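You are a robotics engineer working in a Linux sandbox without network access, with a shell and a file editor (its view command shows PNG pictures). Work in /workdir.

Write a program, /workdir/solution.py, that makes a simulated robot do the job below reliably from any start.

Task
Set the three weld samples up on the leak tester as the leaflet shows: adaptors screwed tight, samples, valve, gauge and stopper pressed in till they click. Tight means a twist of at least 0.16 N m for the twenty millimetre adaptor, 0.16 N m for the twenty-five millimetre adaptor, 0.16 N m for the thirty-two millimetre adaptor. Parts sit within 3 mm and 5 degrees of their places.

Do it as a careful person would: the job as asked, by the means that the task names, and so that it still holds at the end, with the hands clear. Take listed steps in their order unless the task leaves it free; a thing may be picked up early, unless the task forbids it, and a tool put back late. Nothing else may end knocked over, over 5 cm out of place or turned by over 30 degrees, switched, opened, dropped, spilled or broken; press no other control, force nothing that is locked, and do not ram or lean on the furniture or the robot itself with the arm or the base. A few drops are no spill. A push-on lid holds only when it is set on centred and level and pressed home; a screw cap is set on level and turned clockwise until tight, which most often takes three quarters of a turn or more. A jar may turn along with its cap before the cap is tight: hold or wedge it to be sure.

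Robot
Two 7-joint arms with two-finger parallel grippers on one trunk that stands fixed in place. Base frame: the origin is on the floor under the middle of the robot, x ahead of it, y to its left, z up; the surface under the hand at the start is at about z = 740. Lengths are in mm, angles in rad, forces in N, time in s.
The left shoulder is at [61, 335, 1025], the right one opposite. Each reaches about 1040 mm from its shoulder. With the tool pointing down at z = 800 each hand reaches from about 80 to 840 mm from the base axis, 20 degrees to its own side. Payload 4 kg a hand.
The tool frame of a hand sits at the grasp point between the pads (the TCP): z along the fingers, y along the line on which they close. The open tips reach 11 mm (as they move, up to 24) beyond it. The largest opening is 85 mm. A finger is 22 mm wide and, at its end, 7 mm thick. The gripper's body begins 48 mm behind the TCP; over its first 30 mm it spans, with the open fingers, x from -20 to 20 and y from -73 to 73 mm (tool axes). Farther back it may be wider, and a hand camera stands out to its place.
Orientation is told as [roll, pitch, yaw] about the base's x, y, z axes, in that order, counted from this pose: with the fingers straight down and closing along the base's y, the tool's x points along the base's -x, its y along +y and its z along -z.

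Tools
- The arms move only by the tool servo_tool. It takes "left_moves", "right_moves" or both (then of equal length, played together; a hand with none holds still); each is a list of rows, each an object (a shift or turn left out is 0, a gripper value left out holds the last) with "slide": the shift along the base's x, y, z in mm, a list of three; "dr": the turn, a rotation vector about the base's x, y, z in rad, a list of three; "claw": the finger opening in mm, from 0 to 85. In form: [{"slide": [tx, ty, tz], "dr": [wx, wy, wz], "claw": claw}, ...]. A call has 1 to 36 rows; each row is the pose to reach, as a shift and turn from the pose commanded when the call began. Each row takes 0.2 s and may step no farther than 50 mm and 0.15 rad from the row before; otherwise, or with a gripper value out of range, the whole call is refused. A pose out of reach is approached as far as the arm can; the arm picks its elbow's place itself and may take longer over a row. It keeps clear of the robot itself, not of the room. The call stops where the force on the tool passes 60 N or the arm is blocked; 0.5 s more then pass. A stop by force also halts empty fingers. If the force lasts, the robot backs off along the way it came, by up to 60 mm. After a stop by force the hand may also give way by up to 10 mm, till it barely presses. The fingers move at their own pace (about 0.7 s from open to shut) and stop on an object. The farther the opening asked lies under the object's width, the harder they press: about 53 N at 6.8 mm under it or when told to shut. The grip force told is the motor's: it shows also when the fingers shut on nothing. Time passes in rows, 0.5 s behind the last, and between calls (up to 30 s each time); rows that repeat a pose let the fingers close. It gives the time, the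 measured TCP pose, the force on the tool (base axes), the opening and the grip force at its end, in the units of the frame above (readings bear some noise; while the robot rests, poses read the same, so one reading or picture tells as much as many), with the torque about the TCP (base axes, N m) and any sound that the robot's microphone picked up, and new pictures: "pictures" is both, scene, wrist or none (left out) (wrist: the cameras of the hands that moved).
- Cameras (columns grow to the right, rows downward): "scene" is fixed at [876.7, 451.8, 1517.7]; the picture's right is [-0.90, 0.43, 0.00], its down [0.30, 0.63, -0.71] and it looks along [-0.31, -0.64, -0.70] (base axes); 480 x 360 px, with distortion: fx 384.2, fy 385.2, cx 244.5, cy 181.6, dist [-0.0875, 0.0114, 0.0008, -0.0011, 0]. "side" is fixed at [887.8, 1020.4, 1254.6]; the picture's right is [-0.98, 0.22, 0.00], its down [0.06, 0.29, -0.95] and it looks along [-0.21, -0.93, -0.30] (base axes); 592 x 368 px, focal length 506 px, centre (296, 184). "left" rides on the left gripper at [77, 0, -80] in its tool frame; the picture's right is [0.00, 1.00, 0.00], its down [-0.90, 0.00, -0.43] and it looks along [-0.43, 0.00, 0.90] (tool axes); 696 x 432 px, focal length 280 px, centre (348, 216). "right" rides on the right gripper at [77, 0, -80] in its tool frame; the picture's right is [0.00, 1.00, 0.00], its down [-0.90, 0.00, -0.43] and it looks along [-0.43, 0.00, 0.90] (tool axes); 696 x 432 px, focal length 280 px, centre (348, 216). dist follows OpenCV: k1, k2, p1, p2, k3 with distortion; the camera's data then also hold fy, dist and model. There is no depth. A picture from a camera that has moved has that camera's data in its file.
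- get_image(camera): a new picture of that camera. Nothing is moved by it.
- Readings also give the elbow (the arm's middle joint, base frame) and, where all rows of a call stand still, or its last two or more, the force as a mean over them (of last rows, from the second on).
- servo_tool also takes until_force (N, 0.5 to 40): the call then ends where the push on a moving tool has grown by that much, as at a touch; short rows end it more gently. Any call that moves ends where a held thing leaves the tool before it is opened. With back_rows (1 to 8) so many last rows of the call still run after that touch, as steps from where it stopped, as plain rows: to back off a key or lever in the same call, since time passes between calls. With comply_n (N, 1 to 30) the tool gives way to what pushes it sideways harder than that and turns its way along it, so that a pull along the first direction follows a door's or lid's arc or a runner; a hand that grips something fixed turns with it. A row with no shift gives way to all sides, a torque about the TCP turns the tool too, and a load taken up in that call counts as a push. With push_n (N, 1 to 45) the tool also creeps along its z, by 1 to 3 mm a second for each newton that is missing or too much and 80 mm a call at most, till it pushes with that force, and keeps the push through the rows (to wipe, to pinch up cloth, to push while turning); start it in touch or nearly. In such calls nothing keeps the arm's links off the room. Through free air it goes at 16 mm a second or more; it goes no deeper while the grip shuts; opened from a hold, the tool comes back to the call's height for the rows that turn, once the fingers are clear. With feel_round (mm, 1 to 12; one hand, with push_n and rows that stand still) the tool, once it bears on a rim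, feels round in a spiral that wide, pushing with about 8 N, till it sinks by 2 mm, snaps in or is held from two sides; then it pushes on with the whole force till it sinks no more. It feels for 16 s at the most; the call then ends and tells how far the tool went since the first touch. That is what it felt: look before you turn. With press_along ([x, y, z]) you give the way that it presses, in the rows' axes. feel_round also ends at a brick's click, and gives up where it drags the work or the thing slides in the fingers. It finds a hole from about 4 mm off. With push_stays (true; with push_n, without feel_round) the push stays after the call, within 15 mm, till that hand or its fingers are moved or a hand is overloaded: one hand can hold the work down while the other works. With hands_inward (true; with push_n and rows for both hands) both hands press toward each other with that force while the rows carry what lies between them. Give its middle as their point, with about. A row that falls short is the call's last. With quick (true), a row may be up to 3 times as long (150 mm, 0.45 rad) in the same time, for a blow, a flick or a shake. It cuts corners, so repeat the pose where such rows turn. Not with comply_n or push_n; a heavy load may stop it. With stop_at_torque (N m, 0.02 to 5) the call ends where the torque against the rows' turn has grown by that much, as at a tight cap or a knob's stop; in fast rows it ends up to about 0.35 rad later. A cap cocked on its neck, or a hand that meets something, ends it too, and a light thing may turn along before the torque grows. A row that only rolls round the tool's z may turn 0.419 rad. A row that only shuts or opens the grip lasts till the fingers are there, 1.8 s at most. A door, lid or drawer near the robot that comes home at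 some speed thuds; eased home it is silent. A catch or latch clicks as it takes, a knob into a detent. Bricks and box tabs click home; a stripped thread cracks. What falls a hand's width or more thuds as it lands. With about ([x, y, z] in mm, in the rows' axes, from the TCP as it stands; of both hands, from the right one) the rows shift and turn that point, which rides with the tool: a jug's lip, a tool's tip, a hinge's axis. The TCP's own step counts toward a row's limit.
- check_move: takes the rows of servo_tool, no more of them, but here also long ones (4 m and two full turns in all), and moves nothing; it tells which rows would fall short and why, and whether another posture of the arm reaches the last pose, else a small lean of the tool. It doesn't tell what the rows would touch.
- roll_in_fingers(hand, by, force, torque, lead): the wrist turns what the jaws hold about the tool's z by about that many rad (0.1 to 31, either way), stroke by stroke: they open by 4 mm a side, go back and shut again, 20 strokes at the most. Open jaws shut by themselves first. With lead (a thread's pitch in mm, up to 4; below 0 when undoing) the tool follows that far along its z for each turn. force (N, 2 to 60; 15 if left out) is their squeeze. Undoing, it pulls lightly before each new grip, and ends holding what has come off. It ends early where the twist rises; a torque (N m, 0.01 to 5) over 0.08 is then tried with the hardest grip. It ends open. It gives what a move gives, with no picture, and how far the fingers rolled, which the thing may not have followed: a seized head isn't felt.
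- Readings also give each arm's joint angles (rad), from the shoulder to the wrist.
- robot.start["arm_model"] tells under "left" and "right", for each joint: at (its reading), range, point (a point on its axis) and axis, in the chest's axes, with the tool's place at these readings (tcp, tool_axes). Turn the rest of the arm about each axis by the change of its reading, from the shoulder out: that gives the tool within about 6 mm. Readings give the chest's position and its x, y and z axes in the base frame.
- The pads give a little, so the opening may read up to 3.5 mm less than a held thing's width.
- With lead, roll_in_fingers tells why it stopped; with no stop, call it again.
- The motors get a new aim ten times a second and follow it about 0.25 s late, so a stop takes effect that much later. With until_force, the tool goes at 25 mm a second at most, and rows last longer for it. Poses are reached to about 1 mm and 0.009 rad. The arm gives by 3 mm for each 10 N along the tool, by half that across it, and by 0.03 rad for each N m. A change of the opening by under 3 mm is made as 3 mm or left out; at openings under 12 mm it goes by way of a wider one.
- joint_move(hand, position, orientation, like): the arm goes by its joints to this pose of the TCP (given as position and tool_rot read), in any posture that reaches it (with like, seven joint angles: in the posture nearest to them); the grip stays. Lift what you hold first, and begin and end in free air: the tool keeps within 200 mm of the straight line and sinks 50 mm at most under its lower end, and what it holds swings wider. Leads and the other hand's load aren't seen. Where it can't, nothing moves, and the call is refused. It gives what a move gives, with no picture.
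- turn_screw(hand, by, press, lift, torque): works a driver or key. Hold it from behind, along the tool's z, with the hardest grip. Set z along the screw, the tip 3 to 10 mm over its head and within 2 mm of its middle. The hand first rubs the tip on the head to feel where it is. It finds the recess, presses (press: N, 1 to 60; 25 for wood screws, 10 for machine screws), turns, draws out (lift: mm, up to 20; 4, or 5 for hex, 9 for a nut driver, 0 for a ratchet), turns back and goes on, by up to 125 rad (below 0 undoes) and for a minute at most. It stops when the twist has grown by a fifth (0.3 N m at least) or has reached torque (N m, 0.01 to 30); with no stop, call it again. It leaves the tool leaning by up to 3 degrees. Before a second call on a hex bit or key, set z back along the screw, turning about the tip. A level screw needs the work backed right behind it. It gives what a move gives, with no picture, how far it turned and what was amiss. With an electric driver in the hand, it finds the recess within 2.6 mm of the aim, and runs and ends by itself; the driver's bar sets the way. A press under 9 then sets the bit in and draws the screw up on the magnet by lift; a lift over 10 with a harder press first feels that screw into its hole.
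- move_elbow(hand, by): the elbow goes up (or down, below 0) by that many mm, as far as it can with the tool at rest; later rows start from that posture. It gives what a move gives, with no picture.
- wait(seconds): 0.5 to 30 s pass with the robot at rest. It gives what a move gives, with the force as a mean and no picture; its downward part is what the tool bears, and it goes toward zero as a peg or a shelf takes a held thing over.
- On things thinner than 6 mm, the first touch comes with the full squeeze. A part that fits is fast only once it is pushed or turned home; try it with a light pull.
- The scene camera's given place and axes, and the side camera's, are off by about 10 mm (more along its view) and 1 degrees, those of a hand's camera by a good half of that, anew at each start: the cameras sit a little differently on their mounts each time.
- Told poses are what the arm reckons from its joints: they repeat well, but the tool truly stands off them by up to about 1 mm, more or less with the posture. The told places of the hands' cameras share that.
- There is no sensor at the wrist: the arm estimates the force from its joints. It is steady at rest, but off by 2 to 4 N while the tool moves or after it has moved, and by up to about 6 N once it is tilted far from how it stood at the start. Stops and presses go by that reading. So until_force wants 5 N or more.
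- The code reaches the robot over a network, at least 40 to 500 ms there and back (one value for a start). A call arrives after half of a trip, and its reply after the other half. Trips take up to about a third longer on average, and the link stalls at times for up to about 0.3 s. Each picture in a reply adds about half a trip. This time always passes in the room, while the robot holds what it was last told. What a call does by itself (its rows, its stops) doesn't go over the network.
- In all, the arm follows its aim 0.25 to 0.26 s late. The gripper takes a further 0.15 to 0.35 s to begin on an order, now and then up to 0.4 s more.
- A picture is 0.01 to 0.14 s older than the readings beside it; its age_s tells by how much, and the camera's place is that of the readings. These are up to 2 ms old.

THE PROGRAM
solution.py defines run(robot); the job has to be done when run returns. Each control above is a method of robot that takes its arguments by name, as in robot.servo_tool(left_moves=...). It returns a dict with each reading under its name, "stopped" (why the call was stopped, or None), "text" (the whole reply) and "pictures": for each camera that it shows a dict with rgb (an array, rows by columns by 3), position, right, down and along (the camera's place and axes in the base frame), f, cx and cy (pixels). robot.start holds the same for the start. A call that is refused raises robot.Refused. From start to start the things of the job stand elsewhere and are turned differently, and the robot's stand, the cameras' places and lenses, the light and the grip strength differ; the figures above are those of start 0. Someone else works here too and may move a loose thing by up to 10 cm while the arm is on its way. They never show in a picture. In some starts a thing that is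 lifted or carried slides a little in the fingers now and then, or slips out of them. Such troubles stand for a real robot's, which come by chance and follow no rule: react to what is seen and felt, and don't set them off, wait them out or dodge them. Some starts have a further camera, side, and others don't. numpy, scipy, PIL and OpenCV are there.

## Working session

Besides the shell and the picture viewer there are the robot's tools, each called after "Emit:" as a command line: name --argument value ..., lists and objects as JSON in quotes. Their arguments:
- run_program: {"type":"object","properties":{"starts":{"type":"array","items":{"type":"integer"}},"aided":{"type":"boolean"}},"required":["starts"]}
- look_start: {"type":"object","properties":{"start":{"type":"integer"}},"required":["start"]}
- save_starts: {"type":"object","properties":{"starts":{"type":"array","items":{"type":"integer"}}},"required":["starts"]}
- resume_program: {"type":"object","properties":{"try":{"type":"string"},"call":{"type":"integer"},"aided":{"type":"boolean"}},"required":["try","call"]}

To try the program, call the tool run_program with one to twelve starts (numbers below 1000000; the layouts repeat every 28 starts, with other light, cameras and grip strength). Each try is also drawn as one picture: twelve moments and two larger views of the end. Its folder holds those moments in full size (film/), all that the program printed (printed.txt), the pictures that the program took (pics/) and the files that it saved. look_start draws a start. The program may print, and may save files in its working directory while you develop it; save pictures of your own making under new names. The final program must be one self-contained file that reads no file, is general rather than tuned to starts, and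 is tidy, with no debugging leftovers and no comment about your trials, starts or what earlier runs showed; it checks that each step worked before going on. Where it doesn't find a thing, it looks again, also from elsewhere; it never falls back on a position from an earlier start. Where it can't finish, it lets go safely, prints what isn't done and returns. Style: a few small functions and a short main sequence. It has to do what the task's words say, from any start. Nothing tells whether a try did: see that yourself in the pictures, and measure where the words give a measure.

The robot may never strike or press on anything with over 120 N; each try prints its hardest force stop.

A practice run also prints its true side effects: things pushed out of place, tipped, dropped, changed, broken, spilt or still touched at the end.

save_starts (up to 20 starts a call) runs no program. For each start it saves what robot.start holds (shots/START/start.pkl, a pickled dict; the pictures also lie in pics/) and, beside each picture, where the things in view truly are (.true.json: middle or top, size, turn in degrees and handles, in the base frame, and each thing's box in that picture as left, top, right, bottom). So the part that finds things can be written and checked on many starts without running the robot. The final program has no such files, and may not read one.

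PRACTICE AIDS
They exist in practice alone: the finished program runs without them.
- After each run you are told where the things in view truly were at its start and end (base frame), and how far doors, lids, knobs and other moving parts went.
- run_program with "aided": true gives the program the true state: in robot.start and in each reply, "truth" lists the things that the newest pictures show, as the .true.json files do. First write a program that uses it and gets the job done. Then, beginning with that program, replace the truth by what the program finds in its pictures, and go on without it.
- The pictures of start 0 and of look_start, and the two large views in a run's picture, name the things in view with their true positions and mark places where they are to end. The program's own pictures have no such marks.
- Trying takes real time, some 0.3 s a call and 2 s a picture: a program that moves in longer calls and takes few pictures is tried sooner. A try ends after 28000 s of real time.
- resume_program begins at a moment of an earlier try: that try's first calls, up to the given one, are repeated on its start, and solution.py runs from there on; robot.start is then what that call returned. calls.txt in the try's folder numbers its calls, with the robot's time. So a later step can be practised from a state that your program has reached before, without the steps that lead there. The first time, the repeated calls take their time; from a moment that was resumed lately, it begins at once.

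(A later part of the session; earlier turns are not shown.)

```bash
cd /workdir; cat src/a_geometry.py src/b_models.py
```

```text
"""Set three weld samples up on the leak tester: adaptors, then samples, then valve, gauge, stopper.

Every thing is a set of boxes and cylinders. These models are fitted to the pictures of the hand
cameras, and the same models tell which grips and arm moves are free. Units: mm, rad, N.
"""
import itertools
from collections import namedtuple
from contextlib import suppress

import cv2
import numpy as np
from numpy.linalg import inv, norm
from scipy.spatial.transform import Rotation

X, Y, Z = np.eye(3)
PI = np.pi
TABLE_HEIGHT = 740.0
GREEN, BLUE, RED, GREY, BLACK, BRASS, WOOD = range(7)  # the most telling colours first


# ---------------------------------------------------------------- geometry

def frame(at=(0, 0, 0), turn=(0, 0, 0)):
    """A pose from a position and a rotation vector; arrays of them give arrays of poses."""
    at, turn = np.broadcast_arrays(np.asarray(at, float), np.asarray(turn, float))
    pose = np.zeros(at.shape[:-1] + (4, 4))
    matrices = Rotation.from_rotvec(turn.reshape(-1, 3).copy()).as_matrix()
    pose[..., :3, :3] = matrices.reshape(at.shape + (3,))
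    pose[..., :3, 3] = at
    pose[..., 3, 3] = 1
    return pose


def shift(axis, by):
    return frame(at=np.multiply.outer(by, axis))


def spin(axis, by):
    return frame(turn=np.multiply.outer(by, axis))


def place_of(pose):
    return pose[..., :3, 3]


def turn_of(pose):
    vectors = Rotation.from_matrix(pose[..., :3, :3].reshape(-1, 3, 3)).as_rotvec()
    return vectors.reshape(pose.shape[:-2] + (3,))


def carry(pose, points):
    return points @ np.swapaxes(pose[..., :3, :3], -1, -2) + pose[..., None, :3, 3]


def unit(vectors):
    return vectors / np.maximum(norm(vectors, axis=-1, keepdims=True), 1e-9)


def swing(start, end):
    """The rotation vector that takes one direction to another by the shortest way."""
    axis = np.cross(start, end)
    return unit(axis) * np.arctan2(norm(axis, axis=-1), np.sum(start * end, -1))[..., None]


def grid(*ranges):
    return np.array(list(itertools.product(*ranges)), float)


def pairs(first, second):
    """Each of the first indices with each of the second, as two arrays."""
    return np.array(list(itertools.product(first, second)), int).reshape(-1, 2).T


def circle(count):
    return np.arange(count) * 2 * PI / count


def cheapest(costs, count):
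    """The indices of the lowest costs that are finite, in their order."""
    return np.argsort(costs)[:min(count, np.isfinite(costs).sum())]


Solid = namedtuple("Solid", "pose half round colour hole", defaults=[0])


def box(x, y, z, colour=BLACK):
    low, high = np.sort([x, y, z]).T
    return Solid(frame((low + high) / 2), (high - low) / 2, False, colour)


def tube(radius, z, colour=BLACK, hole=0, at=(0, 0)):
    half = np.array([radius, radius, (z[1] - z[0]) / 2])
    return Solid(frame([*at, np.mean(z)]), half, True, colour, hole)


def rod(start, end, radius, colour=BLACK):
    along = np.subtract(end, start)
    pose = frame(start, swing(Z, along + 1e-6 * X))
    return moved(pose, [tube(radius, (0, norm(along)), colour)])[0]


def moved(pose, solids):
    return [solid._replace(pose=pose @ solid.pose) for solid in solids]


def skin(solids, step):
    """Points on the surface of the solids, at most a step apart."""
    points = []
    for solid in solids:
        ticks = [np.linspace(-h, h, int(np.ceil(2 * h / step)) + 1) for h in solid.half]
        if solid.round:
            angle, z = grid(circle(int(2 * PI * solid.half[0] / step) + 4), ticks[2]).T
            local = np.c_[solid.half[0] * np.cos(angle), solid.half[0] * np.sin(angle), z]
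        else:
            local = grid(*ticks)
            local = local[(abs(local) > solid.half - 1e-6).any(1)]
        points.append(carry(solid.pose, local))
    return np.concatenate(points)


def clearance(points, solids, most=40.0):
    """The least distance from each cloud of points to the solids, below zero where it is inside."""
    flat = points.reshape(-1, 3).astype(np.float32).T.copy()
    low, high = flat.min(1, initial=np.inf) - most, flat.max(1, initial=-np.inf) + most
    least = np.full(flat.shape[1], most, np.float32)
    for solid in solids:
        axes, middle = solid.pose[:3, :3].astype(np.float32), place_of(solid.pose)
        extent = abs(axes) @ solid.half
        if (middle - extent > high).any() or (middle + extent < low).any():
            continue
        x, y, z = abs(axes.T @ flat - (middle @ axes).astype(np.float32)[:, None])
        a, b, c = solid.half.tolist()
        side = np.sqrt(x * x + y * y) - a if solid.round else np.maximum(x - a, y - b)
        if solid.hole:
            side = np.maximum(side, solid.hole - a - side)
        np.minimum(least, np.maximum(side, z - c), out=least)
    return least.reshape(points.shape[:-1]).min(-1)


def cast(eye, points, solids):
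    """What each ray from the eye through a point meets first: (share of the way, index or -1)."""
    nearest, which = np.full(len(points), np.inf), np.full(len(points), -1)
    for index, solid in enumerate(solids):
        start = (eye - place_of(solid.pose)) @ solid.pose[:3, :3]
        way = ((points - eye) @ solid.pose[:3, :3] + 1e-9).T
        ends = np.array([-solid.half - start, solid.half - start])[..., None] / way
        enter, leave = ends.min(0).max(0), ends.max(0).min(0)
        if solid.round:
            square = way[0] ** 2 + way[1] ** 2
            middle = -(start[:2] @ way[:2]) / square
            outer, inner = (np.sqrt(np.maximum(middle ** 2 + (radius ** 2 - start[:2] @ start[:2]) / square, 0))
                            for radius in (solid.half[0], solid.hole))
            enter, leave = np.maximum(enter, middle - outer), np.minimum(leave, middle + outer)
            enter = np.where(abs(enter - middle) < inner, middle + inner, enter)
        hit = (enter < leave) & (enter > 0) & (enter < nearest)
        nearest[hit], which[hit] = enter[hit], index
    return nearest, which


def edges(solid, eye, step):
    """Points on a solid's edges and outline as seen from the eye, and the edges' directions."""
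    def line(middle, axis):
        count = int(2 * solid.half @ axis / step + 0.5)
        along = (np.arange(count) - (count - 1) / 2) * step
        return middle + np.outer(along, axis), np.tile(axis, (count, 1))

    if solid.round:
        radius, _, half = solid.half
        x, y, _ = (eye - place_of(solid.pose)) @ solid.pose[:3, :3]
        rim = spin(Z, circle(int(2 * PI * radius / step) + 6))[:, :3, :3]
        pieces = [(rim @ [out, 0, end], rim @ Y) for end in (-half, half) for out in (radius, solid.hole) if out]
        grazing = np.arctan2(y, x) + np.array([-1, 1]) * np.arccos(min(radius / (np.hypot(x, y) + 1e-9), 1))
        pieces += [line(radius * side, Z) for side in spin(Z, grazing)[:, :3, 0]]
    else:
        pieces = [line(np.roll([0, a, b], k) * solid.half, np.eye(3)[k]) for k in range(3) for a in (-1, 1) for b in (-1, 1)]
    points, directions = map(np.concatenate, zip(*pieces))
    return carry(solid.pose, points), directions @ solid.pose[:3, :3].T


# ---------------------------------------------------------------- the hand and its grips

PLAY = 4.0  # between each open finger and the part
LEANS = np.radians([0, 180] + [side * lean for side in (-1, 1)
                               for lean in (8, 16, 30, 40, 50, 60, 75, 90, 105, 120, 135, 150)])


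def finger_reach(gap):
    """How far the finger tips stand beyond the tool's point at this opening."""
    return np.sqrt(57.15 ** 2 - (gap / 2 - 5.3) ** 2) - 32.6


def hand_solids(gap, play=0.0):
    """The gripper in its tool frame, with room to open by the play; the fingers' ends come first."""
    tip, inner, outer = finger_reach(gap), gap / 2, gap / 2 + play
    finger = [box((-11, 11), (inner, outer + 6.5), (tip - 37.5, tip)),
              box((-8, 8), (inner + 6.5, outer + 12.5), (tip - 45, tip - 6.5)),
              box((-14, 14), (inner + 2, outer + 31), (tip - 58, tip - 44)),
              box((-19, 19), (0, outer + 31), (-88, tip - 54))]
    return [solid for link in finger for solid in [link] + moved(spin(Z, PI), [link])] + [
        box((-20, 20), (-42, 42), (-100, -48)), box((-55, 40), (-30, 30), (-125, -85)),
        tube(38, (-170, -100)), tube(46, (-340, -170)), box((62, 98), (-16, 16), (-140, -82)),
        box((35, 72), (-46, 46), (-168, -138))]


class Fingers:
    """Points on the gripper when it is shut to this width, with room to open by the play."""

    def __init__(self, width, play):
        self.width, self.opening, hand = width, width + 2 * play, hand_solids(width, play)
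        self.fingers, self.body = skin(hand[:4], 7.5), skin(hand[4:], 22)
        self.hand = np.r_[self.fingers[::3], self.body]
        self.open_pads = skin(hand_solids(self.opening)[:2], 7.5)


class Grip(Fingers):
    """The ways to hold a part across one stretch of its axis, as tool poses in the part's frame."""

    def __init__(self, shape, low, high, width, cost=0.0, spins=circle(24)):
        super().__init__(width, PLAY)
        self.middle, tip = (low + high) / 2, finger_reach(width)
        height, lean, depth = grid(np.arange(low + 3, high, 6), LEANS, [1, 5, 9, 14]).T
        holds = shift(Z, height) @ spin(Y, PI + lean) @ shift(Z, depth - tip)
        across, _, along = carry(inv(holds), np.outer(np.arange(low, high) + 0.5, Z)).T
        contact = np.sum((abs(across) < 11) & (along < tip - 2) & (along > tip - 36), 0)
        holds, spun = spin(Z, np.array(spins))[:, None] @ holds, spin(Z, spins[0]) @ holds
        free = (clearance(carry(spun, self.fingers), shape) > -0.3) & (clearance(carry(spun, self.body), shape) > 4)
        costs = cost + np.maximum(1 - contact / 22, 0) + (14 - depth) / 40
        usable = free & (contact >= 7)
        self.holds, self.costs = holds[:, usable].reshape(-1, 4, 4), np.tile(costs[usable], len(spins))


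# ---------------------------------------------------------------- the things of the job

ENTERED = 8.0  # a part that is less than this over its seat has passed the rim of its base's mouth


class Thing:
    """Solids with a pose in the base frame; the pose is None as long as it isn't known."""

    def __init__(self, name, shape, pose=None):
        self.name, self.shape, self.pose, self.done = name, shape, pose, True

    @property
    def solids(self):
        return [] if self.pose is None else moved(self.pose, self.shape)


class Part(Thing):
    """A loose part. Its z axis runs from the end that is put in to the end that stays on top.

    It goes into its base's mouth (a point in the base's frame) by the given depth."""

    def __init__(self, name, shape, lying, grips, base, mouth, depth):
        super().__init__(name, shape)
        self.base, self.mouth, self.depth = base, mouth, depth
        self.done, self.ready, self.shifts = False, False, 0  # ready: set in, but not yet pressed home
        self.crown = 2 * shape[-1].half[0] - 11  # the opening at which the finger tips stand on its top
        self.grips = [Grip(shape, *grip) for grip in grips]
        self.skin = skin(shape, 4)
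        self.length = self.skin[:, 2].max()
        self.rests = np.array([self.grounded(spin(Y, lean)) for lean in np.radians([0, 180, lying])])

    def grounded(self, attitude):
        """The attitude, shifted so that the part stands or lies on z = 0 with its middle over 0."""
        pose = attitude @ shift(Z, -self.length / 2)
        return shift(Z, -carry(pose, self.skin)[:, 2].min()) @ pose

    @property
    def middle(self):
        return place_of(self.pose @ shift(Z, self.length / 2))

    @property
    def seat(self):
        """Its upright pose when it is home in its base."""
        return frame(place_of(self.base.pose @ frame(self.mouth)) - self.depth * Z)

    @property
    def in_mouth(self):
        x, y, z = carry(inv(self.seat) @ self.pose, np.outer([0, self.length], Z)).T
        return np.hypot(x[0], y[0]) < 4 and z[0] < ENTERED and z[1] > 0.9 * self.length

    def centre(self, height):
        """Take it to stand upright, so high over its seat."""
        self.pose = self.seat @ shift(Z, height) @ spin(Z, np.arctan2(self.pose[1, 0], self.pose[0, 0]))


class Adaptor(Part):
    def __init__(self, tester, bore, width):
        shape = [tube(width / 2, (0, 14), BRASS), tube(width / 2, (14, 28), BRASS, bore / 2 + 0.6),
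                 tube(width / 2 - 1, (28, 32), BLUE, bore / 2 + 0.6)]
        mouth = (0, NIPPLES[bore][0], 43)
        super().__init__(f"{bore} mm adaptor", shape, -90, [(0, 28, width)], tester, mouth, 9)


class Sample(Part):
    def __init__(self, adaptor, bore, length, socket):
        neck = length - socket
        shape = [tube(bore / 2, (0, neck), GREEN), tube(bore / 2 + 4.5, (neck, length), GREEN)]
        grips = [(neck, length, bore + 9), (0, neck, bore, 0.3)]
        super().__init__(f"{bore} mm sample", shape, np.degrees(4.5 / neck) - 90, grips, adaptor, 32 * Z, 18)


class Valve(Part):
    def __init__(self, sample):
        shape = [tube(9.8, (0, 12), BRASS), tube(14.5, (12, 26), BRASS), tube(8, (26, 44), BRASS),
                 tube(3, (44, 50), BRASS), tube(15, (50, 58), RED)]
        super().__init__("valve", shape, -89, [(12, 26, 29), (50, 58, 30)], sample, sample.length * Z, 11)


class Gauge(Part):
    """Its dial looks along its x axis; its bright rim mirrors the table."""

    def __init__(self, sample):
        case = moved(frame([0, 0, 56], PI / 2 * Y), [tube(25, (-9, 9), WOOD), tube(24, (-10, 10), GREY)])
        shape = [tube(12.3, (0, 12), BRASS), tube(17, (12, 26), BRASS), tube(6, (26, 31), BRASS)] + case
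        grips = [(50, 62, 50, 0, [0, PI]), (42, 70, 20, 0.3, [PI / 2, -PI / 2]), (12, 26, 34, 0.5, [0, PI])]
        super().__init__("gauge", shape, -96, grips, sample, sample.length * Z, 11)
        self.crown = 0


class Stopper(Part):
    def __init__(self, sample):
        shape = [tube(15.8, (0, 12)), tube(20.5, (12, 26)), tube(15, (26, 40))]
        super().__init__("stopper", shape, -90, [(12, 26, 41), (26, 40, 30, 0.2)], sample, sample.length * Z, 11)


# In the tester's frame x points to the wall, y along the tester, and z = 0 is the table's top.
NIPPLES = {20: (90, 6.6), 25: (0, 8.35), 32: (-90, 10.5)}  # bore: place along the tester, radius
TESTER = [box((-28, 28), (-125, 125), (0, 32), GREY)] + [
    tube(radius, (32, 43), BRASS, at=(0, along)) for along, radius in NIPPLES.values()]
TABLE = [box((-225, 325), (-385, 385), (-30, 0), WOOD)]
FITTINGS = [box((-22, 22), (-150, 150), (0, 7)), box((28, 78), (-7, 7), (0, 23), BLUE),
            box((-125, 75), (217, 273), (0, 17), WOOD), box((-125, 75), (-273, -217), (0, 17), WOOD)]
ROOM = [box((-2000, 2000), (-2000, 2000), (-500, 0)), box((325, 900), (-2000, 2000), (0, 2000)),
        box((-2000, 2000), (-2000, -1120), (0, 2000))]
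UNSEEN = [box((90, 330), (-280, 280), (0, 275)), box((-235, 315), (-380, 380), (0, 100)),
          box((240, 900), (-2000, -500), (0, 2000)), box((240, 900), (500, 2000), (0, 2000))]
EASEL = frame([-96.5, 0, 4], PI / 6 * Y)
LEAFLET = moved(EASEL, [box((0, 2), (-210, 210), (0, 299), GREY)])
LEAFLET_ROOM = moved(EASEL, [box((-1, 25), (-211, 211), (-10, 302))])
ROBOT = [box((-130, 130), (-450, 450), (690, 760)), tube(70, (0, 1700))]
```

```bash
cd /workdir; cat src/c_vision.py
```

```text
# ---------------------------------------------------------------- seeing

CAMERA = frame([77, 0, -79.3]) @ spin(Y, -0.4455) @ spin(Z, PI / 2)  # in the tool frame


class View:
    """One picture; that of a hand's camera also knows the arm and how the hand stood."""

    def __init__(self, picture, arm=None):
        self.rgb, self.arm = np.asarray(picture["rgb"]), arm
        axes = np.transpose([picture["right"], picture["down"], picture["along"]])
        self.told = frame(picture["position"], Rotation.from_matrix(axes).as_rotvec())
        self.focal, self.middle = picture["f"], np.array([picture["cx"], picture["cy"]]) - 0.5
        self.bend = picture.get("dist", [0, 0])[:2]
        self.hand = moved(arm.pose, hand_solids(arm.gap)[:8]) if arm else []

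    @property
    def pose(self):
        return self.told @ self.arm.mount.pose if self.arm else self.told

    def project(self, points):
        pose = self.pose
        local = (points - place_of(pose)) @ pose[:3, :3]
        flat = local[..., :2] / np.maximum(local[..., 2:], 1)
        if any(self.bend):
            square = np.minimum(np.sum(flat ** 2, -1, keepdims=True), 2)
            flat = flat * (1 + self.bend[0] * square + self.bend[1] * square ** 2)
        return (flat * self.focal + self.middle).astype(np.float32)

    def rays(self, pixels):
        return unit(np.c_[(pixels - self.middle) / self.focal, np.ones(len(pixels))]) @ self.pose[:3, :3].T

    def shows(self, points, solids, colour=None):
        """Which points lie in the picture unhidden; with a colour: and before a thing of another."""
        eye, pixels = place_of(self.pose), self.project(points)
        share, hit = cast(eye, points, solids + self.hand)
        shown = (1 - share) * norm(points - eye, axis=1) < 1
        if colour is not None:
            shown &= np.array([solid.colour for solid in solids + self.hand] + [colour])[hit] != colour
        return shown & (pixels > 3).all(1) & (pixels < np.array(self.rgb.shape[1::-1]) - 4).all(1)

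    def learn_colours(self, table):
        """How well each pixel suits each colour, judged against the colour of the table's top."""
        def over(value, low, high):
            return np.clip((value - low) / (high - low), 0, 1)

        self.light = cv2.GaussianBlur(self.rgb.astype(np.float32), (0, 0), 0.7) / np.float32(table.mean())
        level = np.log((self.light * table.mean() + 8) / (table + 8)).astype(np.float32)
        red, bright, blue = level[..., 0] - level[..., 1], level[..., 1], level[..., 2] - level[..., 1]
        neutral = over(blue - red, 0.12, 0.28) * over(red, -0.6, -0.4) * over(blue, 0.65, 0.45)
        maps = {GREEN: over(red, -0.4, -0.8) * over(blue, 0.1, -0.2), BLUE: over(blue, 0.4, 0.65) * over(red, 0.3, 0),
                RED: over(red, 0.35, 0.7), BRASS: over(blue, -0.1, -0.3) * over(red, -0.5, -0.3),
                BLACK: np.maximum(neutral * over(bright, 0.2, -0.2), over(bright, -1, -1.4)),
                GREY: neutral * over(bright, -0.6, -0.2)}
        maps[WOOD] = over(np.hypot(red, blue), 0.25, 0.12)
        self.colours = [np.uint8(255 * maps[colour]) for colour in sorted(maps)]

    def suits(self, colours, pixels):
        """How well the pixels (last but one axis: one for each colour) suit the colours, 0 to 1."""
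        result = np.zeros(pixels.shape[:-1], np.float32)
        for colour in set(colours):
            result[..., colours == colour] = sample(self.colours[colour], pixels[..., colours == colour, :]) / 255
        return result


def sample(image, pixels):
    flat = np.ascontiguousarray(pixels, np.float32).reshape(-1, pixels.shape[-2], 2)
    values = cv2.remap(image, flat, None, cv2.INTER_LINEAR)
    return values.reshape(pixels.shape[:-1] + image.shape[2:])


def guess_bench(views):
    """Roughly where the tester is: a pale bar of its size with the brown top all round it."""
    def mean(image, size, ahead, left):
        return np.roll(cv2.blur(image, size), (-ahead, -left), (0, 1))

    cells = grid(range(-700, 700, 5), range(-700, 700, 5), [32]).reshape(280, 280, 3)
    found = []
    for heading in np.radians(range(-90, 90, 5)):
        points, score = carry(frame([550, 100, TABLE_HEIGHT], heading * Z), cells), 0
        for view in views:
            pale = np.log(view.rgb[..., 2].astype(np.float32) + 30)
            flat = cv2.remap(pale, view.project(points), None, cv2.INTER_LINEAR, borderMode=cv2.BORDER_REPLICATE)
            steps = [mean(flat, (16, 8), 0, v) - mean(flat, (16, 5), u, v) for u in (-11, 11) for v in (-16, 0, 16)]
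            steps += [mean(flat, (16, 8), 0, 16 * end) - mean(flat, (5, 8), 0, 31 * end) for end in (-1, 1)]
            contrast = np.clip(np.sort(steps, 0)[:3].mean(0), 0, 0.7)
            score = score + cv2.dilate(contrast, np.ones((7, 7))) + 0.2 * contrast
        found.append((score.max(), frame(points.reshape(-1, 3)[score.argmax()] - 32 * Z, heading * Z)))
    return max(found, key=lambda entry: entry[0])[1]


def find_edges(view, thing, others, width):
    """Match the thing's visible edges with edges in the picture, up to width pixels to each side.

    Gives the model's points, the edges' normals, the pixels found and how good each one is."""
    eye, own = place_of(view.pose), thing.solids
    step = max(norm(eye - place_of(thing.pose)) / 80, max(solid.half.max() for solid in own) / 25)
    points, directions = map(np.concatenate, zip(*(edges(solid, eye, step) for solid in own)))
    seen = view.shows(points, own + others)
    points, pixels = points[seen], view.project(points[seen])
    along = unit(view.project(points + directions[seen]) - pixels)
    normals = along @ np.array([[0, 1], [-1, 0]])
    solids = own + others
    hits = cast(eye, eye + view.rays(np.r_[pixels - 1.5 * normals, pixels + 1.5 * normals]), solids + view.hand)[1]
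    hits = hits.reshape(2, -1)
    colours = np.array([solid.colour for solid in solids + view.hand] + [-1])[hits]
    sides = np.where(hits < len(own), colours, -1)
    keep = (sides.max(0) >= 0) & (hits.max(0) < len(solids))
    points, pixels, along, normals, sides = points[keep], pixels[keep], along[keep], normals[keep], sides[:, keep]
    worth = np.where(colours[0] == colours[1], 0.3, 1.0)[keep]
    if not keep.any():
        return points, normals, pixels, worth, worth
    offsets = np.arange(-width - 2, width + 2.1, 0.5)
    lines = pixels + offsets[:, None, None] * normals
    profile = sum(sample(view.light, lines + aside * along) for aside in (-1.2, 0, 1.2)) / 3
    slope = norm(profile[2:] - profile[:-2], axis=2)
    before, here, after = slope[2:-4], slope[3:-3], slope[4:-2]
    merit = here / (here + 0.05 + 0.05 * profile[4:-4].mean(2)) * (here >= np.maximum(before, after))
    for side, other, beside in ((*sides, lines[:-8]), (*sides[::-1], lines[8:])):
        match = view.suits(np.where(side < 0, other, side), beside)
        merit = merit * (0.25 + 0.75 * np.where(side < 0, 1 - match, match))
    best = np.argmax(merit / (1 + (offsets[4:-4, None] / width) ** 2), 0), np.arange(len(points))
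    peak = 0.25 * (after - before)[best] / np.maximum((2 * here - before - after)[best], 1e-6)
    found = pixels + (offsets[4:-4][best[0]] + np.clip(peak, -0.5, 0.5))[:, None] * normals
    return carry(inv(thing.pose), points), normals, found, merit[best], worth


def fit(things, views, others, loose, widths=(8, 5, 3, 2, 2)):
    """Move what is loose till the things' edges lie on those of the views; tell how well they do.

    loose lists (thing or camera mount, frame to move it in, spread of its six freedoms)."""
    def put(change):
        for (item, pivot, spread), home, part in zip(loose, homes, change.reshape(-1, 6)):
            item.pose = pivot @ frame(*(part * spread).reshape(2, 3)) @ inv(pivot) @ home

    def misses(change):
        put(change)
        return np.concatenate([np.sum(normals * (view.project(carry(thing.pose, points)) - found), 1)
                               for view, thing, points, normals, found, _, _ in matches])

    homes, change = [item.pose for item, _, _ in loose], np.zeros(6 * len(loose))
    for width in widths:
        matches = [(view, thing, *find_edges(view, thing, others + [
            solid for other in things if other is not thing for solid in other.solids], width))
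                   for view in views for thing in things]
        merit, worth = (np.concatenate([match[k] for match in matches]) for k in (5, 6))
        miss = misses(change)
        slopes = np.array([(misses(change + nudge) - miss) / 0.02 for nudge in 0.02 * np.eye(len(change))])
        step = np.zeros(len(change))
        for scale in (width / 2, width / 3, width / 4):
            weighted = slopes * merit * worth / (1 + ((miss + step @ slopes) / scale) ** 2) / width
            step = -np.linalg.solve(weighted @ slopes.T + np.eye(len(change)), weighted @ miss + change)
        change = change + step
        miss = misses(change)
    return np.sum(worth * merit / (1 + miss ** 4)) / (worth.sum() + 10)


def guesses(part, rest, views, others, cells):
    """The likeliest poses of a part that rests in this way over one of the cells, by its colours."""
    eye, below = 5000 * Z, grid(range(-48, 49, 6), range(-24, 25, 6), [0])
    share, hit = cast(eye, below, moved(rest, part.shape))
    colours = np.array([solid.colour for solid in part.shape] + [WOOD])[hit]
    points = eye + (below[colours != WOOD] - eye) * share[colours != WOOD, None]
    colours = colours[colours != WOOD]
    weights = 1 / np.bincount(colours)[colours] / len(set(colours))
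    telling = points[colours == colours.min()]
    anchor = telling[norm(telling - telling.mean(0), axis=1).argmin()]
    spots = cells + anchor[2] * Z
    suit = np.array([view.suits(np.array([colours.min()]), view.project(spots[:, None]))[:, 0] for view in views])
    spots, suit = spots[suit.max(0) > 0.5], suit[:, suit.max(0) > 0.5]
    seen = np.array([view.shows(spots, others, colours.min()) for view in views])
    support = (suit * seen).sum(0) / (seen.sum(0) + 0.5)
    best = np.argsort(-support)[:min(500, np.sum(support > 0.3))]
    if not len(best):
        return []
    poses = frame(spots[best, None], np.outer(circle(20), Z)) @ frame(-anchor)
    score = np.zeros(poses.shape[:2])
    for view, shown in zip(views, seen[:, best]):
        if shown.any():
            score[shown] += view.suits(colours, view.project(carry(poses[shown], points))) @ weights
    score, poses = (score / (seen[:, best].sum(0)[:, None] + 0.5)).ravel(), poses.reshape(-1, 4, 4) @ rest
    ends, found = carry(poses, np.outer([0, part.length], Z)), []
    while len(found) < 3 and score.max() > 0.3:
        index = score.argmax()
        found.append(poses[index])
        score[norm(ends - ends[index], axis=2).max(1) < 25] = 0
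    return found


def refine(part, views, others):
    """Fit a loose part to the nearest views that show it; tell how well it fits.

    If it fits about as well resting on the flat top under it, it is taken to do so."""
    marks = carry(part.pose, part.skin[::len(part.skin) // 12])
    views = [view for view in views if view.shows(marks, others).mean() > 0.5]
    views = sorted(views, key=lambda view: norm(place_of(view.pose) - part.middle))[:4]
    if not views:
        return 0
    widths = [width for width in (16, 10) if width * norm(place_of(views[0].pose) - part.middle) < 3000]
    loose = (part, frame(part.middle), [5, 5, 3, 0.05, 0.05, 0.2])
    quality = fit([part], views, others, [loose], widths + [6, 4, 3, 2])
    free, ends = part.pose, np.outer([0, part.length], Z)
    ground = part.middle - Z * min(cast(part.middle, part.middle[None] - Z, others)[0][0], 1000)
    rests = (frame(ground, np.outer(circle(240), Z))[:, None] @ part.rests).reshape(-1, 4, 4)
    errors = norm(carry(rests, ends) - carry(free, ends), axis=2).max(1)
    if errors.min() < 4:
        part.pose = rests[np.argmin(errors - rests[:, :3, 0] @ free[:3, 0])]
        resting = fit([part], views, others, [(part, frame(part.middle), [3, 3, 0, 0, 0, 0.1])], (3, 2, 2))
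        if resting > 0.85 * quality and clearance(carry(part.pose, part.skin), others) > -2:
            return resting
    part.pose = free
    return quality


def find_dial(gauge, views, others):
    """Turn the gauge's model round if the dial's fine marks show on its back, or none on its face."""
    votes = 0
    for view, side in itertools.product(views, (1, -1)):
        points = carry(gauge.pose, grid([10.1 * side], range(-13, 14), range(43, 70)))
        shown, bright = view.shows(points, gauge.solids + others), view.light[..., 1]
        if shown.mean() > 0.5:
            pixels = view.project(points[shown])
            marks = sample(1 - (bright + 0.01) / (cv2.morphologyEx(bright, cv2.MORPH_CLOSE, np.ones((7, 7))) + 0.01), pixels)
            votes += side * cv2.contourArea(cv2.convexHull(pixels)) * min(np.percentile(marks, 90) - 0.09, 0.07)
    if votes < 0:
        gauge.pose = gauge.pose @ spin(Z, PI)


def search(part, views, others, cells):
    """Put the part where it best fits the views, over one of the cells; tell how well it fits."""
    def attempt(start):
        part.pose = start
        quality = refine(part, views, others)
        room = clearance(carry(part.pose, part.skin)[:, None], others)
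        results.append((quality * (room.min() > -6 and np.median(room) > 0) - 0.05 * (part.pose[2, 2] < -0.5), part.pose))
        results.sort(key=lambda result: -result[0])

    results, known = [], [part.pose] * (part.pose is not None) + ([part.seat] if part.base.done else [])
    for start in known + [guess for rest in part.rests for guess in guesses(part, rest, views, others, cells)]:
        attempt(start)
    if not results:
        return 0
    part.pose = results[0][1]
    if abs(part.pose[2, 2]) < 0.5:
        attempt(frame(part.middle, PI * Z) @ frame(-part.middle) @ part.pose)
    search.results = results  # DEV
    quality, part.pose = results[0]
    if isinstance(part, Gauge):
        find_dial(part, views, others)
    return quality
```

```bash
cd /workdir; cat src/d_arm.py src/e_cell.py; cat dev/strip.py dev/hooks.py
```

```text
# ---------------------------------------------------------------- the arms

JOINT_MARGINS = np.array([[0.1, 2.0, 0.9, 0.2, 0.3, 2.17, 0.2], [0.1, 0.1, 0.9, 0.1, 0.3, 0.06, 0.2]])
READY = np.array([0.3, 0, 1.4, 0, 1.44])  # joints 2 to 6: elbow up, hand high and pointing down
LEVELS = TABLE_HEIGHT + np.array([0, 100, 130, 160, 200, 250, 330])


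class Setback(Exception):
    """A step didn't go as planned."""


def glide(start, end, steps, long_way=0):
    """Poses on a straight line: the tool's axis swings the shortest way, and it rolls about it."""
    tilt = swing(start[:3, 2], end[:3, 2])
    rest = inv(frame(turn=tilt) @ start) @ end
    roll = np.arctan2(rest[1, 0], rest[0, 0])
    roll -= long_way * np.copysign(2 * PI, roll)
    share = np.linspace(0, 1, steps + 1)[1:]
    poses = spin(tilt, share) @ start @ spin(Z, share * roll)
    poses[:, :3, 3] = place_of(start) + np.outer(share, place_of(end) - place_of(start))
    return poses


def rows_between(start, end, long_way=0, step=45.0):
    """The glide between two poses, cut as finely as the servo's rows have to be."""
    first = glide(start, end, 100, long_way)[0]
    steps = 100 * max(norm(place_of(first) - place_of(start)) / step, norm(turn_of(first @ inv(start))) / 0.13)
    return glide(start, end, int(steps) + 1, long_way)


class Link:
    """The robot, with its newest readings and the count of the clicks that it has heard."""

    def __init__(self, robot):
        self.robot, self.reading, self.clicks = robot, robot.start, 0

    def call(self, name, **arguments):
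        try:
            self.reading = getattr(self.robot, name)(**arguments)
        except self.robot.Refused as refusal:
            raise Setback(f"{name} was refused: {refusal}")
        self.clicks += any(word in str(self.reading.get("heard")) for word in ("snap", "click"))
        return self.reading


class Arm:
    """One arm: its readings, its kinematics and its moves."""

    def __init__(self, link, side):
        self.link, self.side, self.calibrated = link, side, False
        self.model = {key: np.array(value) for key, value in link.robot.start["arm_model"][side].items()}
        self.chest, self.tool = frame(link.reading["chest position"]), frame(self.model["tcp"])
        self.chest[:3, :3] = np.transpose(link.reading["chest axes"])
        self.tool[:3, :3] = self.model["tool_axes"].T
        joints = carry(self.chest, np.r_[self.model["point"][1::2], [self.model["tcp"]]])
        self.shoulder, self.lengths = joints[0], norm(np.diff(joints, axis=0), axis=1)
        self.low, self.high = self.model["range"].T + JOINT_MARGINS * [[1], [-1]]
        self.mount, self.aim, self.opening = Thing("camera mount", [], np.eye(4)), None, 85

    def read(self, name):
        return np.array(self.link.reading[f"{self.side}_{name}"], float)

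    @property
    def pose(self):
        turn = Rotation.from_euler("xyz", self.read("tool_rot")).as_rotvec()
        return frame(self.read("position"), turn) @ spin(Y, PI)

    @property
    def angles(self):
        return self.read("joint angles")

    @property
    def gap(self):
        return float(np.clip(self.read("finger_gap"), 0, 85))

    @property
    def solids(self):
        points = self.forward(self.angles)[1]
        return [rod(points[k], points[k + 2], 55) for k in (1, 3)] + moved(self.pose, hand_solids(self.gap))

    def forward(self, angles):
        """The tool's pose, and each joint's point and axis, at these angles."""
        points, axes = self.model["point"], unit(self.model["axis"])
        turns = frame(points, (angles - self.model["at"])[:, None] * axes) @ frame(-points)
        links = np.array(list(itertools.accumulate(turns, np.matmul, initial=self.chest))[1:])
        return links[-1] @ self.tool, carry(links, points[:, None])[:, 0], (links[:, :3, :3] @ axes[..., None])[..., 0]

    def strain(self, tools):
        """How awkward the tool poses are with the elbow up; infinite where they are out of reach."""
        (upper, fore, hand), fingers = self.lengths, tools[:, :3, 2]
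        wrist = place_of(tools) - hand * fingers - self.shoulder
        far, along = norm(wrist, axis=1, keepdims=True), unit(wrist)
        ahead = np.clip((far ** 2 + upper ** 2 - fore ** 2) / (2 * far), 1 - upper, upper - 1)
        elbow = ahead * along + np.sqrt(upper ** 2 - ahead ** 2) * unit(Z - along * along[:, 2:])
        forearm, slack = wrist - elbow, upper + fore - far[:, 0]
        bend = norm(swing(forearm, fingers), axis=1)
        twist = norm(swing(np.cross(elbow, forearm), np.cross(forearm, fingers)), axis=1)
        stoop = np.sum(elbow[:, :2] * unit(wrist[:, :2]), 1)
        off_trunk = norm((self.shoulder + np.linspace(elbow, wrist, 4))[..., :2], axis=2).min(0)
        excess = [1 - slack / 50, slack / 100 - 3.5, 2 * bend - 3.2, 1.5 - 3 * bend, twist - 1.7,
                  1 - stoop / 100, 4 - off_trunk / 60]
        possible = (slack > 8) & (slack < 470) & (bend > 0.25) & (bend < 1.95) & (twist < 2.5) & (off_trunk > 160)
        return np.where(possible, np.maximum(excess, 0).sum(0), np.inf)

    def follow(self, angles, path, obstacles, give=0.0):
        """The joint angles as the servo leads the tool along the path, as far as the arm gets.

        With give (0 to 1), so much of the margins is used up that plans leave for the real arm."""
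        low, high = np.minimum(self.low, angles - 0.1) - 0.12 * give, np.maximum(self.high, angles + 0.1) + 0.12 * give
        (tool, points, axes), trace = self.forward(angles), []
        forearms = [np.linspace(points[3], points[5], 6)]
        for goal in path:
            jacobian = np.c_[np.cross(axes, place_of(tool) - points) / 1000, axes]
            error = np.r_[(place_of(goal) - place_of(tool)) / 1000, turn_of(goal @ inv(tool))]
            change = jacobian @ np.linalg.solve(jacobian.T @ jacobian + 2e-5 * np.eye(6), error)
            angles = angles + change
            if abs(change).max() > 0.7 or (angles < low).any() or (angles > high).any():
                break
            tool, points, axes = self.forward(angles)
            trace.append(angles)
            forearms.append(np.linspace(points[3], points[5], 6))
        room = clearance(np.array(forearms), obstacles, 75)
        return trace[:np.cumprod(room[1:] > room[0] - 10 - 10 * give).sum()]

    def at_ease(self, angles):
        return bool((angles > self.low).all() and (angles < self.high).all())

    def route(self, start, angles, goal, obstacles, body, give=0.0):
        """The lowest free way for the body (points in the tool frame) and the last angles, or None."""
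        for long_way in (0, 1):
            for level in LEVELS:
                up, over = (shift(Z, max(level - pose[2, 3], 0)) @ pose for pose in (start, goal))
                across = rows_between(up, over, long_way)
                if clearance(carry(glide(up, over, 2 * len(across), long_way), body), obstacles, 20).min() < 20:
                    continue
                path = np.r_[[start], rows_between(start, up), [up], across, [over], rows_between(over, goal)]
                trace = self.follow(angles, path, obstacles, give)
                if len(trace) == len(path) and (give or self.at_ease(trace[-1])):
                    return path[1:], trace[-1]
                break
        return None

    def ready(self, roll):
        """The joint angles of the ready posture, about in the direction in which the hand is."""
        x, y, _ = place_of(self.pose) - self.shoulder
        bearing = np.clip(np.arctan2(y, x), -0.6, 0.6) * self.model["axis"][0, 2]
        return np.r_[bearing, READY, np.clip(roll, -2.4, 2.4)]

    def way_back(self, obstacles, body):
        """A free way up and then straight in the joints to the ready posture, or None."""
        for lift, roll in grid([0, 40, 80, 140, 200], [0, -1.5, 1.5]):
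            rise = rows_between(self.pose, shift(Z, lift) @ self.pose)
            lifted = [self.angles, *self.follow(self.angles, rise, obstacles)][-1]
            ready = self.ready(lifted[6] + roll)
            poses = [self.forward(angles)[0] for angles in np.linspace(lifted, ready, 12)]
            back = np.concatenate([rows_between(*pair) for pair in zip([rise[-1]] + poses[1:], poses[1:])])
            path = np.r_[rise, back]
            free = clearance(carry(back, body), obstacles).min() > 12
            if free and len(self.follow(self.angles, path, obstacles, give=1)) == len(path):
                return path
        return None

    def servo(self, rows, **options):
        aim, self.aim = self.aim, None
        reply = self.link.call("servo_tool", **{f"{self.side}_moves": rows}, **options)
        if not reply["stopped"] and "push_n" not in options:
            self.aim = aim
        return reply

    def play(self, path, claw=None, **options):
        """Lead the tool along the path in one call, whose rows count from the pose last aimed at."""
        start, self.aim = self.pose if self.aim is None else self.aim, path[-1]
        fingers = {} if claw is None else {"claw": claw}
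        return self.servo([{"slide": (place_of(pose) - place_of(start)).tolist(),
                            "dr": turn_of(pose @ inv(start)).tolist(), **fingers} for pose in path], **options)

    def move(self, goal, **options):
        return self.play(rows_between(self.pose, goal, step=40), **options)

    def run(self, path, claw=None):
        """Play a path through free air, and make sure that the tool gets to its end."""
        self.aim, self.opening = None, self.opening if claw is None else claw
        for piece in np.array_split(path, (len(path) + 19) // 20):
            stopped = self.play(piece, claw)["stopped"]
            if stopped or norm(place_of(self.pose) - place_of(piece[-1])) > 8:
                raise Setback(f"the {self.side} hand fell short: {stopped}")

    def raise_elbow(self):
        """Bring the elbow up; if the shoulder has swung over and the hand is high, swing it back."""
        if abs(self.angles[2]) > 0.8:
            self.link.call("move_elbow", hand=self.side, by=150)
        if abs(self.angles[2]) > 1.8 and self.pose[2, 3] > TABLE_HEIGHT + 280:
            with suppress(Setback):
                self.link.call("joint_move", hand=self.side, position=self.read("position").tolist(),
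                               orientation=self.read("tool_rot").tolist(), like=self.ready(self.angles[6]).tolist())


# ---------------------------------------------------------------- the bench as it is known

SURVEY = np.array([[-80, -220, 0], [80, -220, 0], [50, 0, 0], [80, 220, 0], [-80, 220, 0], [-100, 0, 0]])
OPEN_HAND = skin(hand_solids(85), 22)
DEGREE = PI / 180


class Cell:
    """The robot at its bench, and what is known of the things there."""

    def __init__(self, robot):
        self.link = Link(robot)
        self.arms = [Arm(self.link, side) for side in ("left", "right")]
        views = [View(robot.start["pictures"][name]) for name in ("scene", "left", "right")]
        self.tester, self.leaflet = Thing("tester", TESTER, guess_bench(views)), Thing("leaflet", LEAFLET)
        adaptors = [Adaptor(self.tester, *sizes) for sizes in ((32, 46), (25, 39), (20, 34))]
        samples = [Sample(*sizes) for sizes in zip(adaptors, (32, 25, 20), (90, 96, 84), (34, 33, 32))]
        tops = [Valve(samples[2]), Gauge(samples[1]), Stopper(samples[0])]
        self.parts = samples + adaptors + tops
        self.steps = [[step[1], step[0], step[2]] for step in (adaptors, samples, tops)]  # the middle one first
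        self.arm = min(self.arms, key=lambda arm: norm(arm.shoulder - place_of(self.tester.pose)))
        self.parked, self.views, self.table_colour = None, [], {}

    def things(self, *without):
        things = [thing for thing in [self.tester] + self.parts if thing not in without]
        return moved(self.tester.pose, FITTINGS) + [solid for thing in things for solid in thing.solids]

    def scenery(self, *without):
        """What a camera may see."""
        return self.things(*without) + moved(self.tester.pose, TABLE) + self.leaflet.solids

    def obstacles(self, *without):
        """What the hands have to keep off, apart from each other."""
        leaflet = [] if self.leaflet.pose is None else moved(self.leaflet.pose, LEAFLET_ROOM)
        return self.things(*without) + moved(self.tester.pose, ROOM) + leaflet + ROBOT

    def other(self, arm):
        return self.arms[arm is self.arms[0]]

    def change_cost(self, arm):
        return 0.0 if arm is self.arm else 0.5 if arm.calibrated else 1.0

    def wander(self, arm, goals, costs):
        """Take the open hand to the best of the goals, high over the table; tell whether it got there."""
        arm.raise_elbow()
        obstacles = self.obstacles() + moved(self.tester.pose, UNSEEN) + self.other(arm).solids
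        costs = costs + arm.strain(goals) + 0.15 * norm(turn_of(goals @ inv(arm.pose)), axis=1)
        costs[clearance(carry(goals, OPEN_HAND), obstacles, 25) < 25] = np.inf
        for goal in goals[cheapest(costs, 30)]:
            way = arm.route(arm.pose, arm.angles, goal, obstacles, OPEN_HAND)
            if way:
                arm.run(way[0], 85)
                return True
        return False

    def withdraw(self, arm):
        """Take the empty hand back from the work, with the elbow up."""
        path = arm.way_back(self.obstacles() + self.other(arm).solids, skin(hand_solids(arm.gap), 15))
        if path is not None:
            arm.run(path)
        else: print("NO WAY BACK", arm.angles)  # DEV
        arm.raise_elbow()

    def park(self, arm):
        """Take the hand out to its own side."""
        far, bearing, roll = grid([280, 330, 380], [0.2, 0.45, 0.7], circle(8)).T
        spots = frame(arm.shoulder + 50 * Z) @ spin(Z, np.sign(arm.shoulder[1]) * bearing) @ shift(X, far)
        if not self.wander(arm, spots @ spin(Z, roll) @ spin(Y, PI), -2 * bearing - far / 100):
            raise Setback(f"the {arm.side} hand has no way aside")

    def work_with(self, arm):
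        if self.parked is not self.other(arm):
            self.park(self.other(arm))
        self.arm, self.parked = arm, self.other(arm)

    def photo(self, arm):
        view = View(arm.servo([{}], pictures="wrist")["pictures"][arm.side], arm)
        spots = carry(self.tester.pose, grid(range(-220, 100, 12), range(-365, 370, 12), [0]))
        spots = spots[view.shows(spots, self.things())]
        if len(spots) > 20:
            self.table_colour[arm] = np.median(sample(view.rgb, view.project(spots)), 0)
        view.learn_colours(self.table_colour.get(arm, np.full(3, 128)))
        return view

    def look(self, arm, targets, distance, earlier=()):
        """Pictures of the targets, each from a side that the others don't have."""
        views, (tilt, side, roll) = [], grid([0.05, 0.3, 0.55, 0.8], circle(10), circle(8)).T
        for target in targets:
            cameras = frame(target) @ spin(Z, side) @ spin(Y, PI - tilt) @ spin(Z, roll) @ shift(Z, -distance)
            goals = cameras @ inv(CAMERA)
            costs = np.where(goals[:, 2, 2] < -0.5, 0.5 * tilt, np.inf)
            for view in [*earlier, *views]:
                costs += 0.6 * np.exp(-(norm(turn_of(cameras @ inv(view.told)), axis=1) / 0.8) ** 2)
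                costs += 0.6 * np.exp(-(norm(place_of(cameras) - place_of(view.told), axis=1) / 120) ** 2)
            if self.wander(arm, goals, costs):
                views.append(self.photo(arm))
        return views

    def calibrate(self, arm, views):
        """Fit the tester, the leaflet and the way the arm's camera sits on its mount to the views."""
        tester, leaflet, others = self.tester, self.leaflet, self.things(self.tester)
        mount = (arm.mount, np.eye(4), [4, 4, 8] + 3 * [DEGREE / 2])
        if leaflet.pose is None:
            fit([tester], views, [], [(tester, tester.pose, [20, 20, 0, 0, 0, 8 * DEGREE])], (25, 20, 12, 8))
        fit([tester], views, others, [(tester, tester.pose, [10, 10, 0, 0, 0, 3 * DEGREE]), mount], (12, 8, 6, 4, 3))
        leaflet.pose = tester.pose @ shift(X, 212)
        loose = (leaflet, leaflet.pose, [25, 40, 0, 0, 0, 5 * DEGREE])
        fit([leaflet], views, self.things(), [loose], (40, 30, 20, 12, 8, 4, 2))
        bench = Thing("bench", TESTER + TABLE, tester.pose)
        loose = (bench, bench.pose, [3, 3, 0.1, 0, 0, DEGREE])
        quality = fit([bench], views, others + leaflet.solids, [loose, mount], (4, 3, 2, 2))
        tester.pose, arm.calibrated = bench.pose, quality > 0.3
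        print("calibrated", arm.side, len(views), round(quality, 2))  # DEV
        if not arm.calibrated:
            raise Setback("the tester isn't where it seemed to be")

    def table_cells(self):
        """Places on the table, and on what is fixed to it."""
        cells = grid(range(-235, 330, 5), range(-395, 400, 5), [0])
        share = np.minimum(cast(1e5 * Z, cells, TESTER[:1] + FITTINGS)[0], 1)
        return carry(self.tester.pose, cells + np.outer(1e5 * (1 - share), Z))

    def confirm(self, part):
        """See whether a fitted part is still home."""
        part.centre(0)
        home = part.pose
        quality = fit([part], self.views, self.scenery(part), [(part, home, [1, 1, 1, 0, 0, 0])], (4, 3, 2))
        print("  seen", part.name, round(quality, 2), place_of(part.pose) - place_of(home))  # DEV
        part.pose, part.done = home, quality > 0.12 and part.pose[2, 3] - home[2, 3] < 2.3

    def find(self, parts):
        for part in parts:
            quality = search(part, self.views, self.scenery(part), self.table_cells())
            print("  found", part.name, round(quality, 2), None if part.pose is None else part.middle)  # DEV
            if quality < 0.18:
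                part.pose = None
            elif part.base.done and part.in_mouth:
                part.centre(max(part.pose[2, 3] - part.seat[2, 3], 0))

    def survey(self, arm):
        """Look the whole table over, and again from elsewhere if a part isn't found."""
        self.work_with(arm)
        targets = carry(self.tester.pose, SURVEY)
        self.views = self.look(arm, targets, 420, self.views)
        if len(self.views) < 3:
            raise Setback(f"the {arm.side} hand can't look the table over")
        self.calibrate(arm, self.views)
        for part in itertools.chain(*reversed(self.steps)):
            if part.done and not any(other.done and other.base is part for other in self.parts):
                self.confirm(part)
        self.find([part for part in self.parts if not part.done])
        if any(part.pose is None for part in self.parts):
            self.views += self.look(arm, targets, 360, self.views)
            self.find([part for part in self.parts if part.pose is None])


import re
s=''.join(l for l in open('/workdir/dev/prog.py') if not l.rstrip().endswith('# DEV'))
s=re.sub(r'\n{4,}','\n\n\n',s)
assert 'DEV' not in s and 'show(' not in s.replace('shows(','') and 'keep(' not in s
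open('/workdir/solution.py','w').write(s)


import pickle as _pk, time as _tm
class _Log:
    def __init__(s,robot):
        s._r=robot; s.start=robot.start; s.Refused=robot.Refused; s._f=open('log.pkl','wb')
        s._put('start',{},robot.start)
    def _put(s,name,kw,r):
        r=dict(r)
        if 'pictures' in r:
            r['pictures']={k:{**{a:b for a,b in c.items() if a!='rgb'},'png':cv2.imencode('.png',np.asarray(c['rgb'])[...,::-1])[1]} for k,c in r['pictures'].items()}
        _pk.dump((name,kw,r),s._f); s._f.flush()
    def __getattr__(s,name):
        f=getattr(s._r,name)
        def call(**kw):
            r=f(**kw); s._put(name,kw,r); return r
        return call
import builtins as _b
_out=open('dev.txt','w')
def print(*a):
    _b.print(*a,file=_out,flush=True)
    if any(w in str(a) for w in ('Setback','Not done','NO WAY','CAUGHT','real ')): _b.print(*a)
_run=run
def run(robot):
    np.set_printoptions(precision=2,suppress=True,linewidth=170)
    t=_tm.time(); c=_tm.process_time()
    try: _run(_Log(robot))
    finally: print('real %.0f cpu %.0f'%(_tm.time()-t,_tm.process_time()-c), _tm.strftime('%H:%M:%S'))
```

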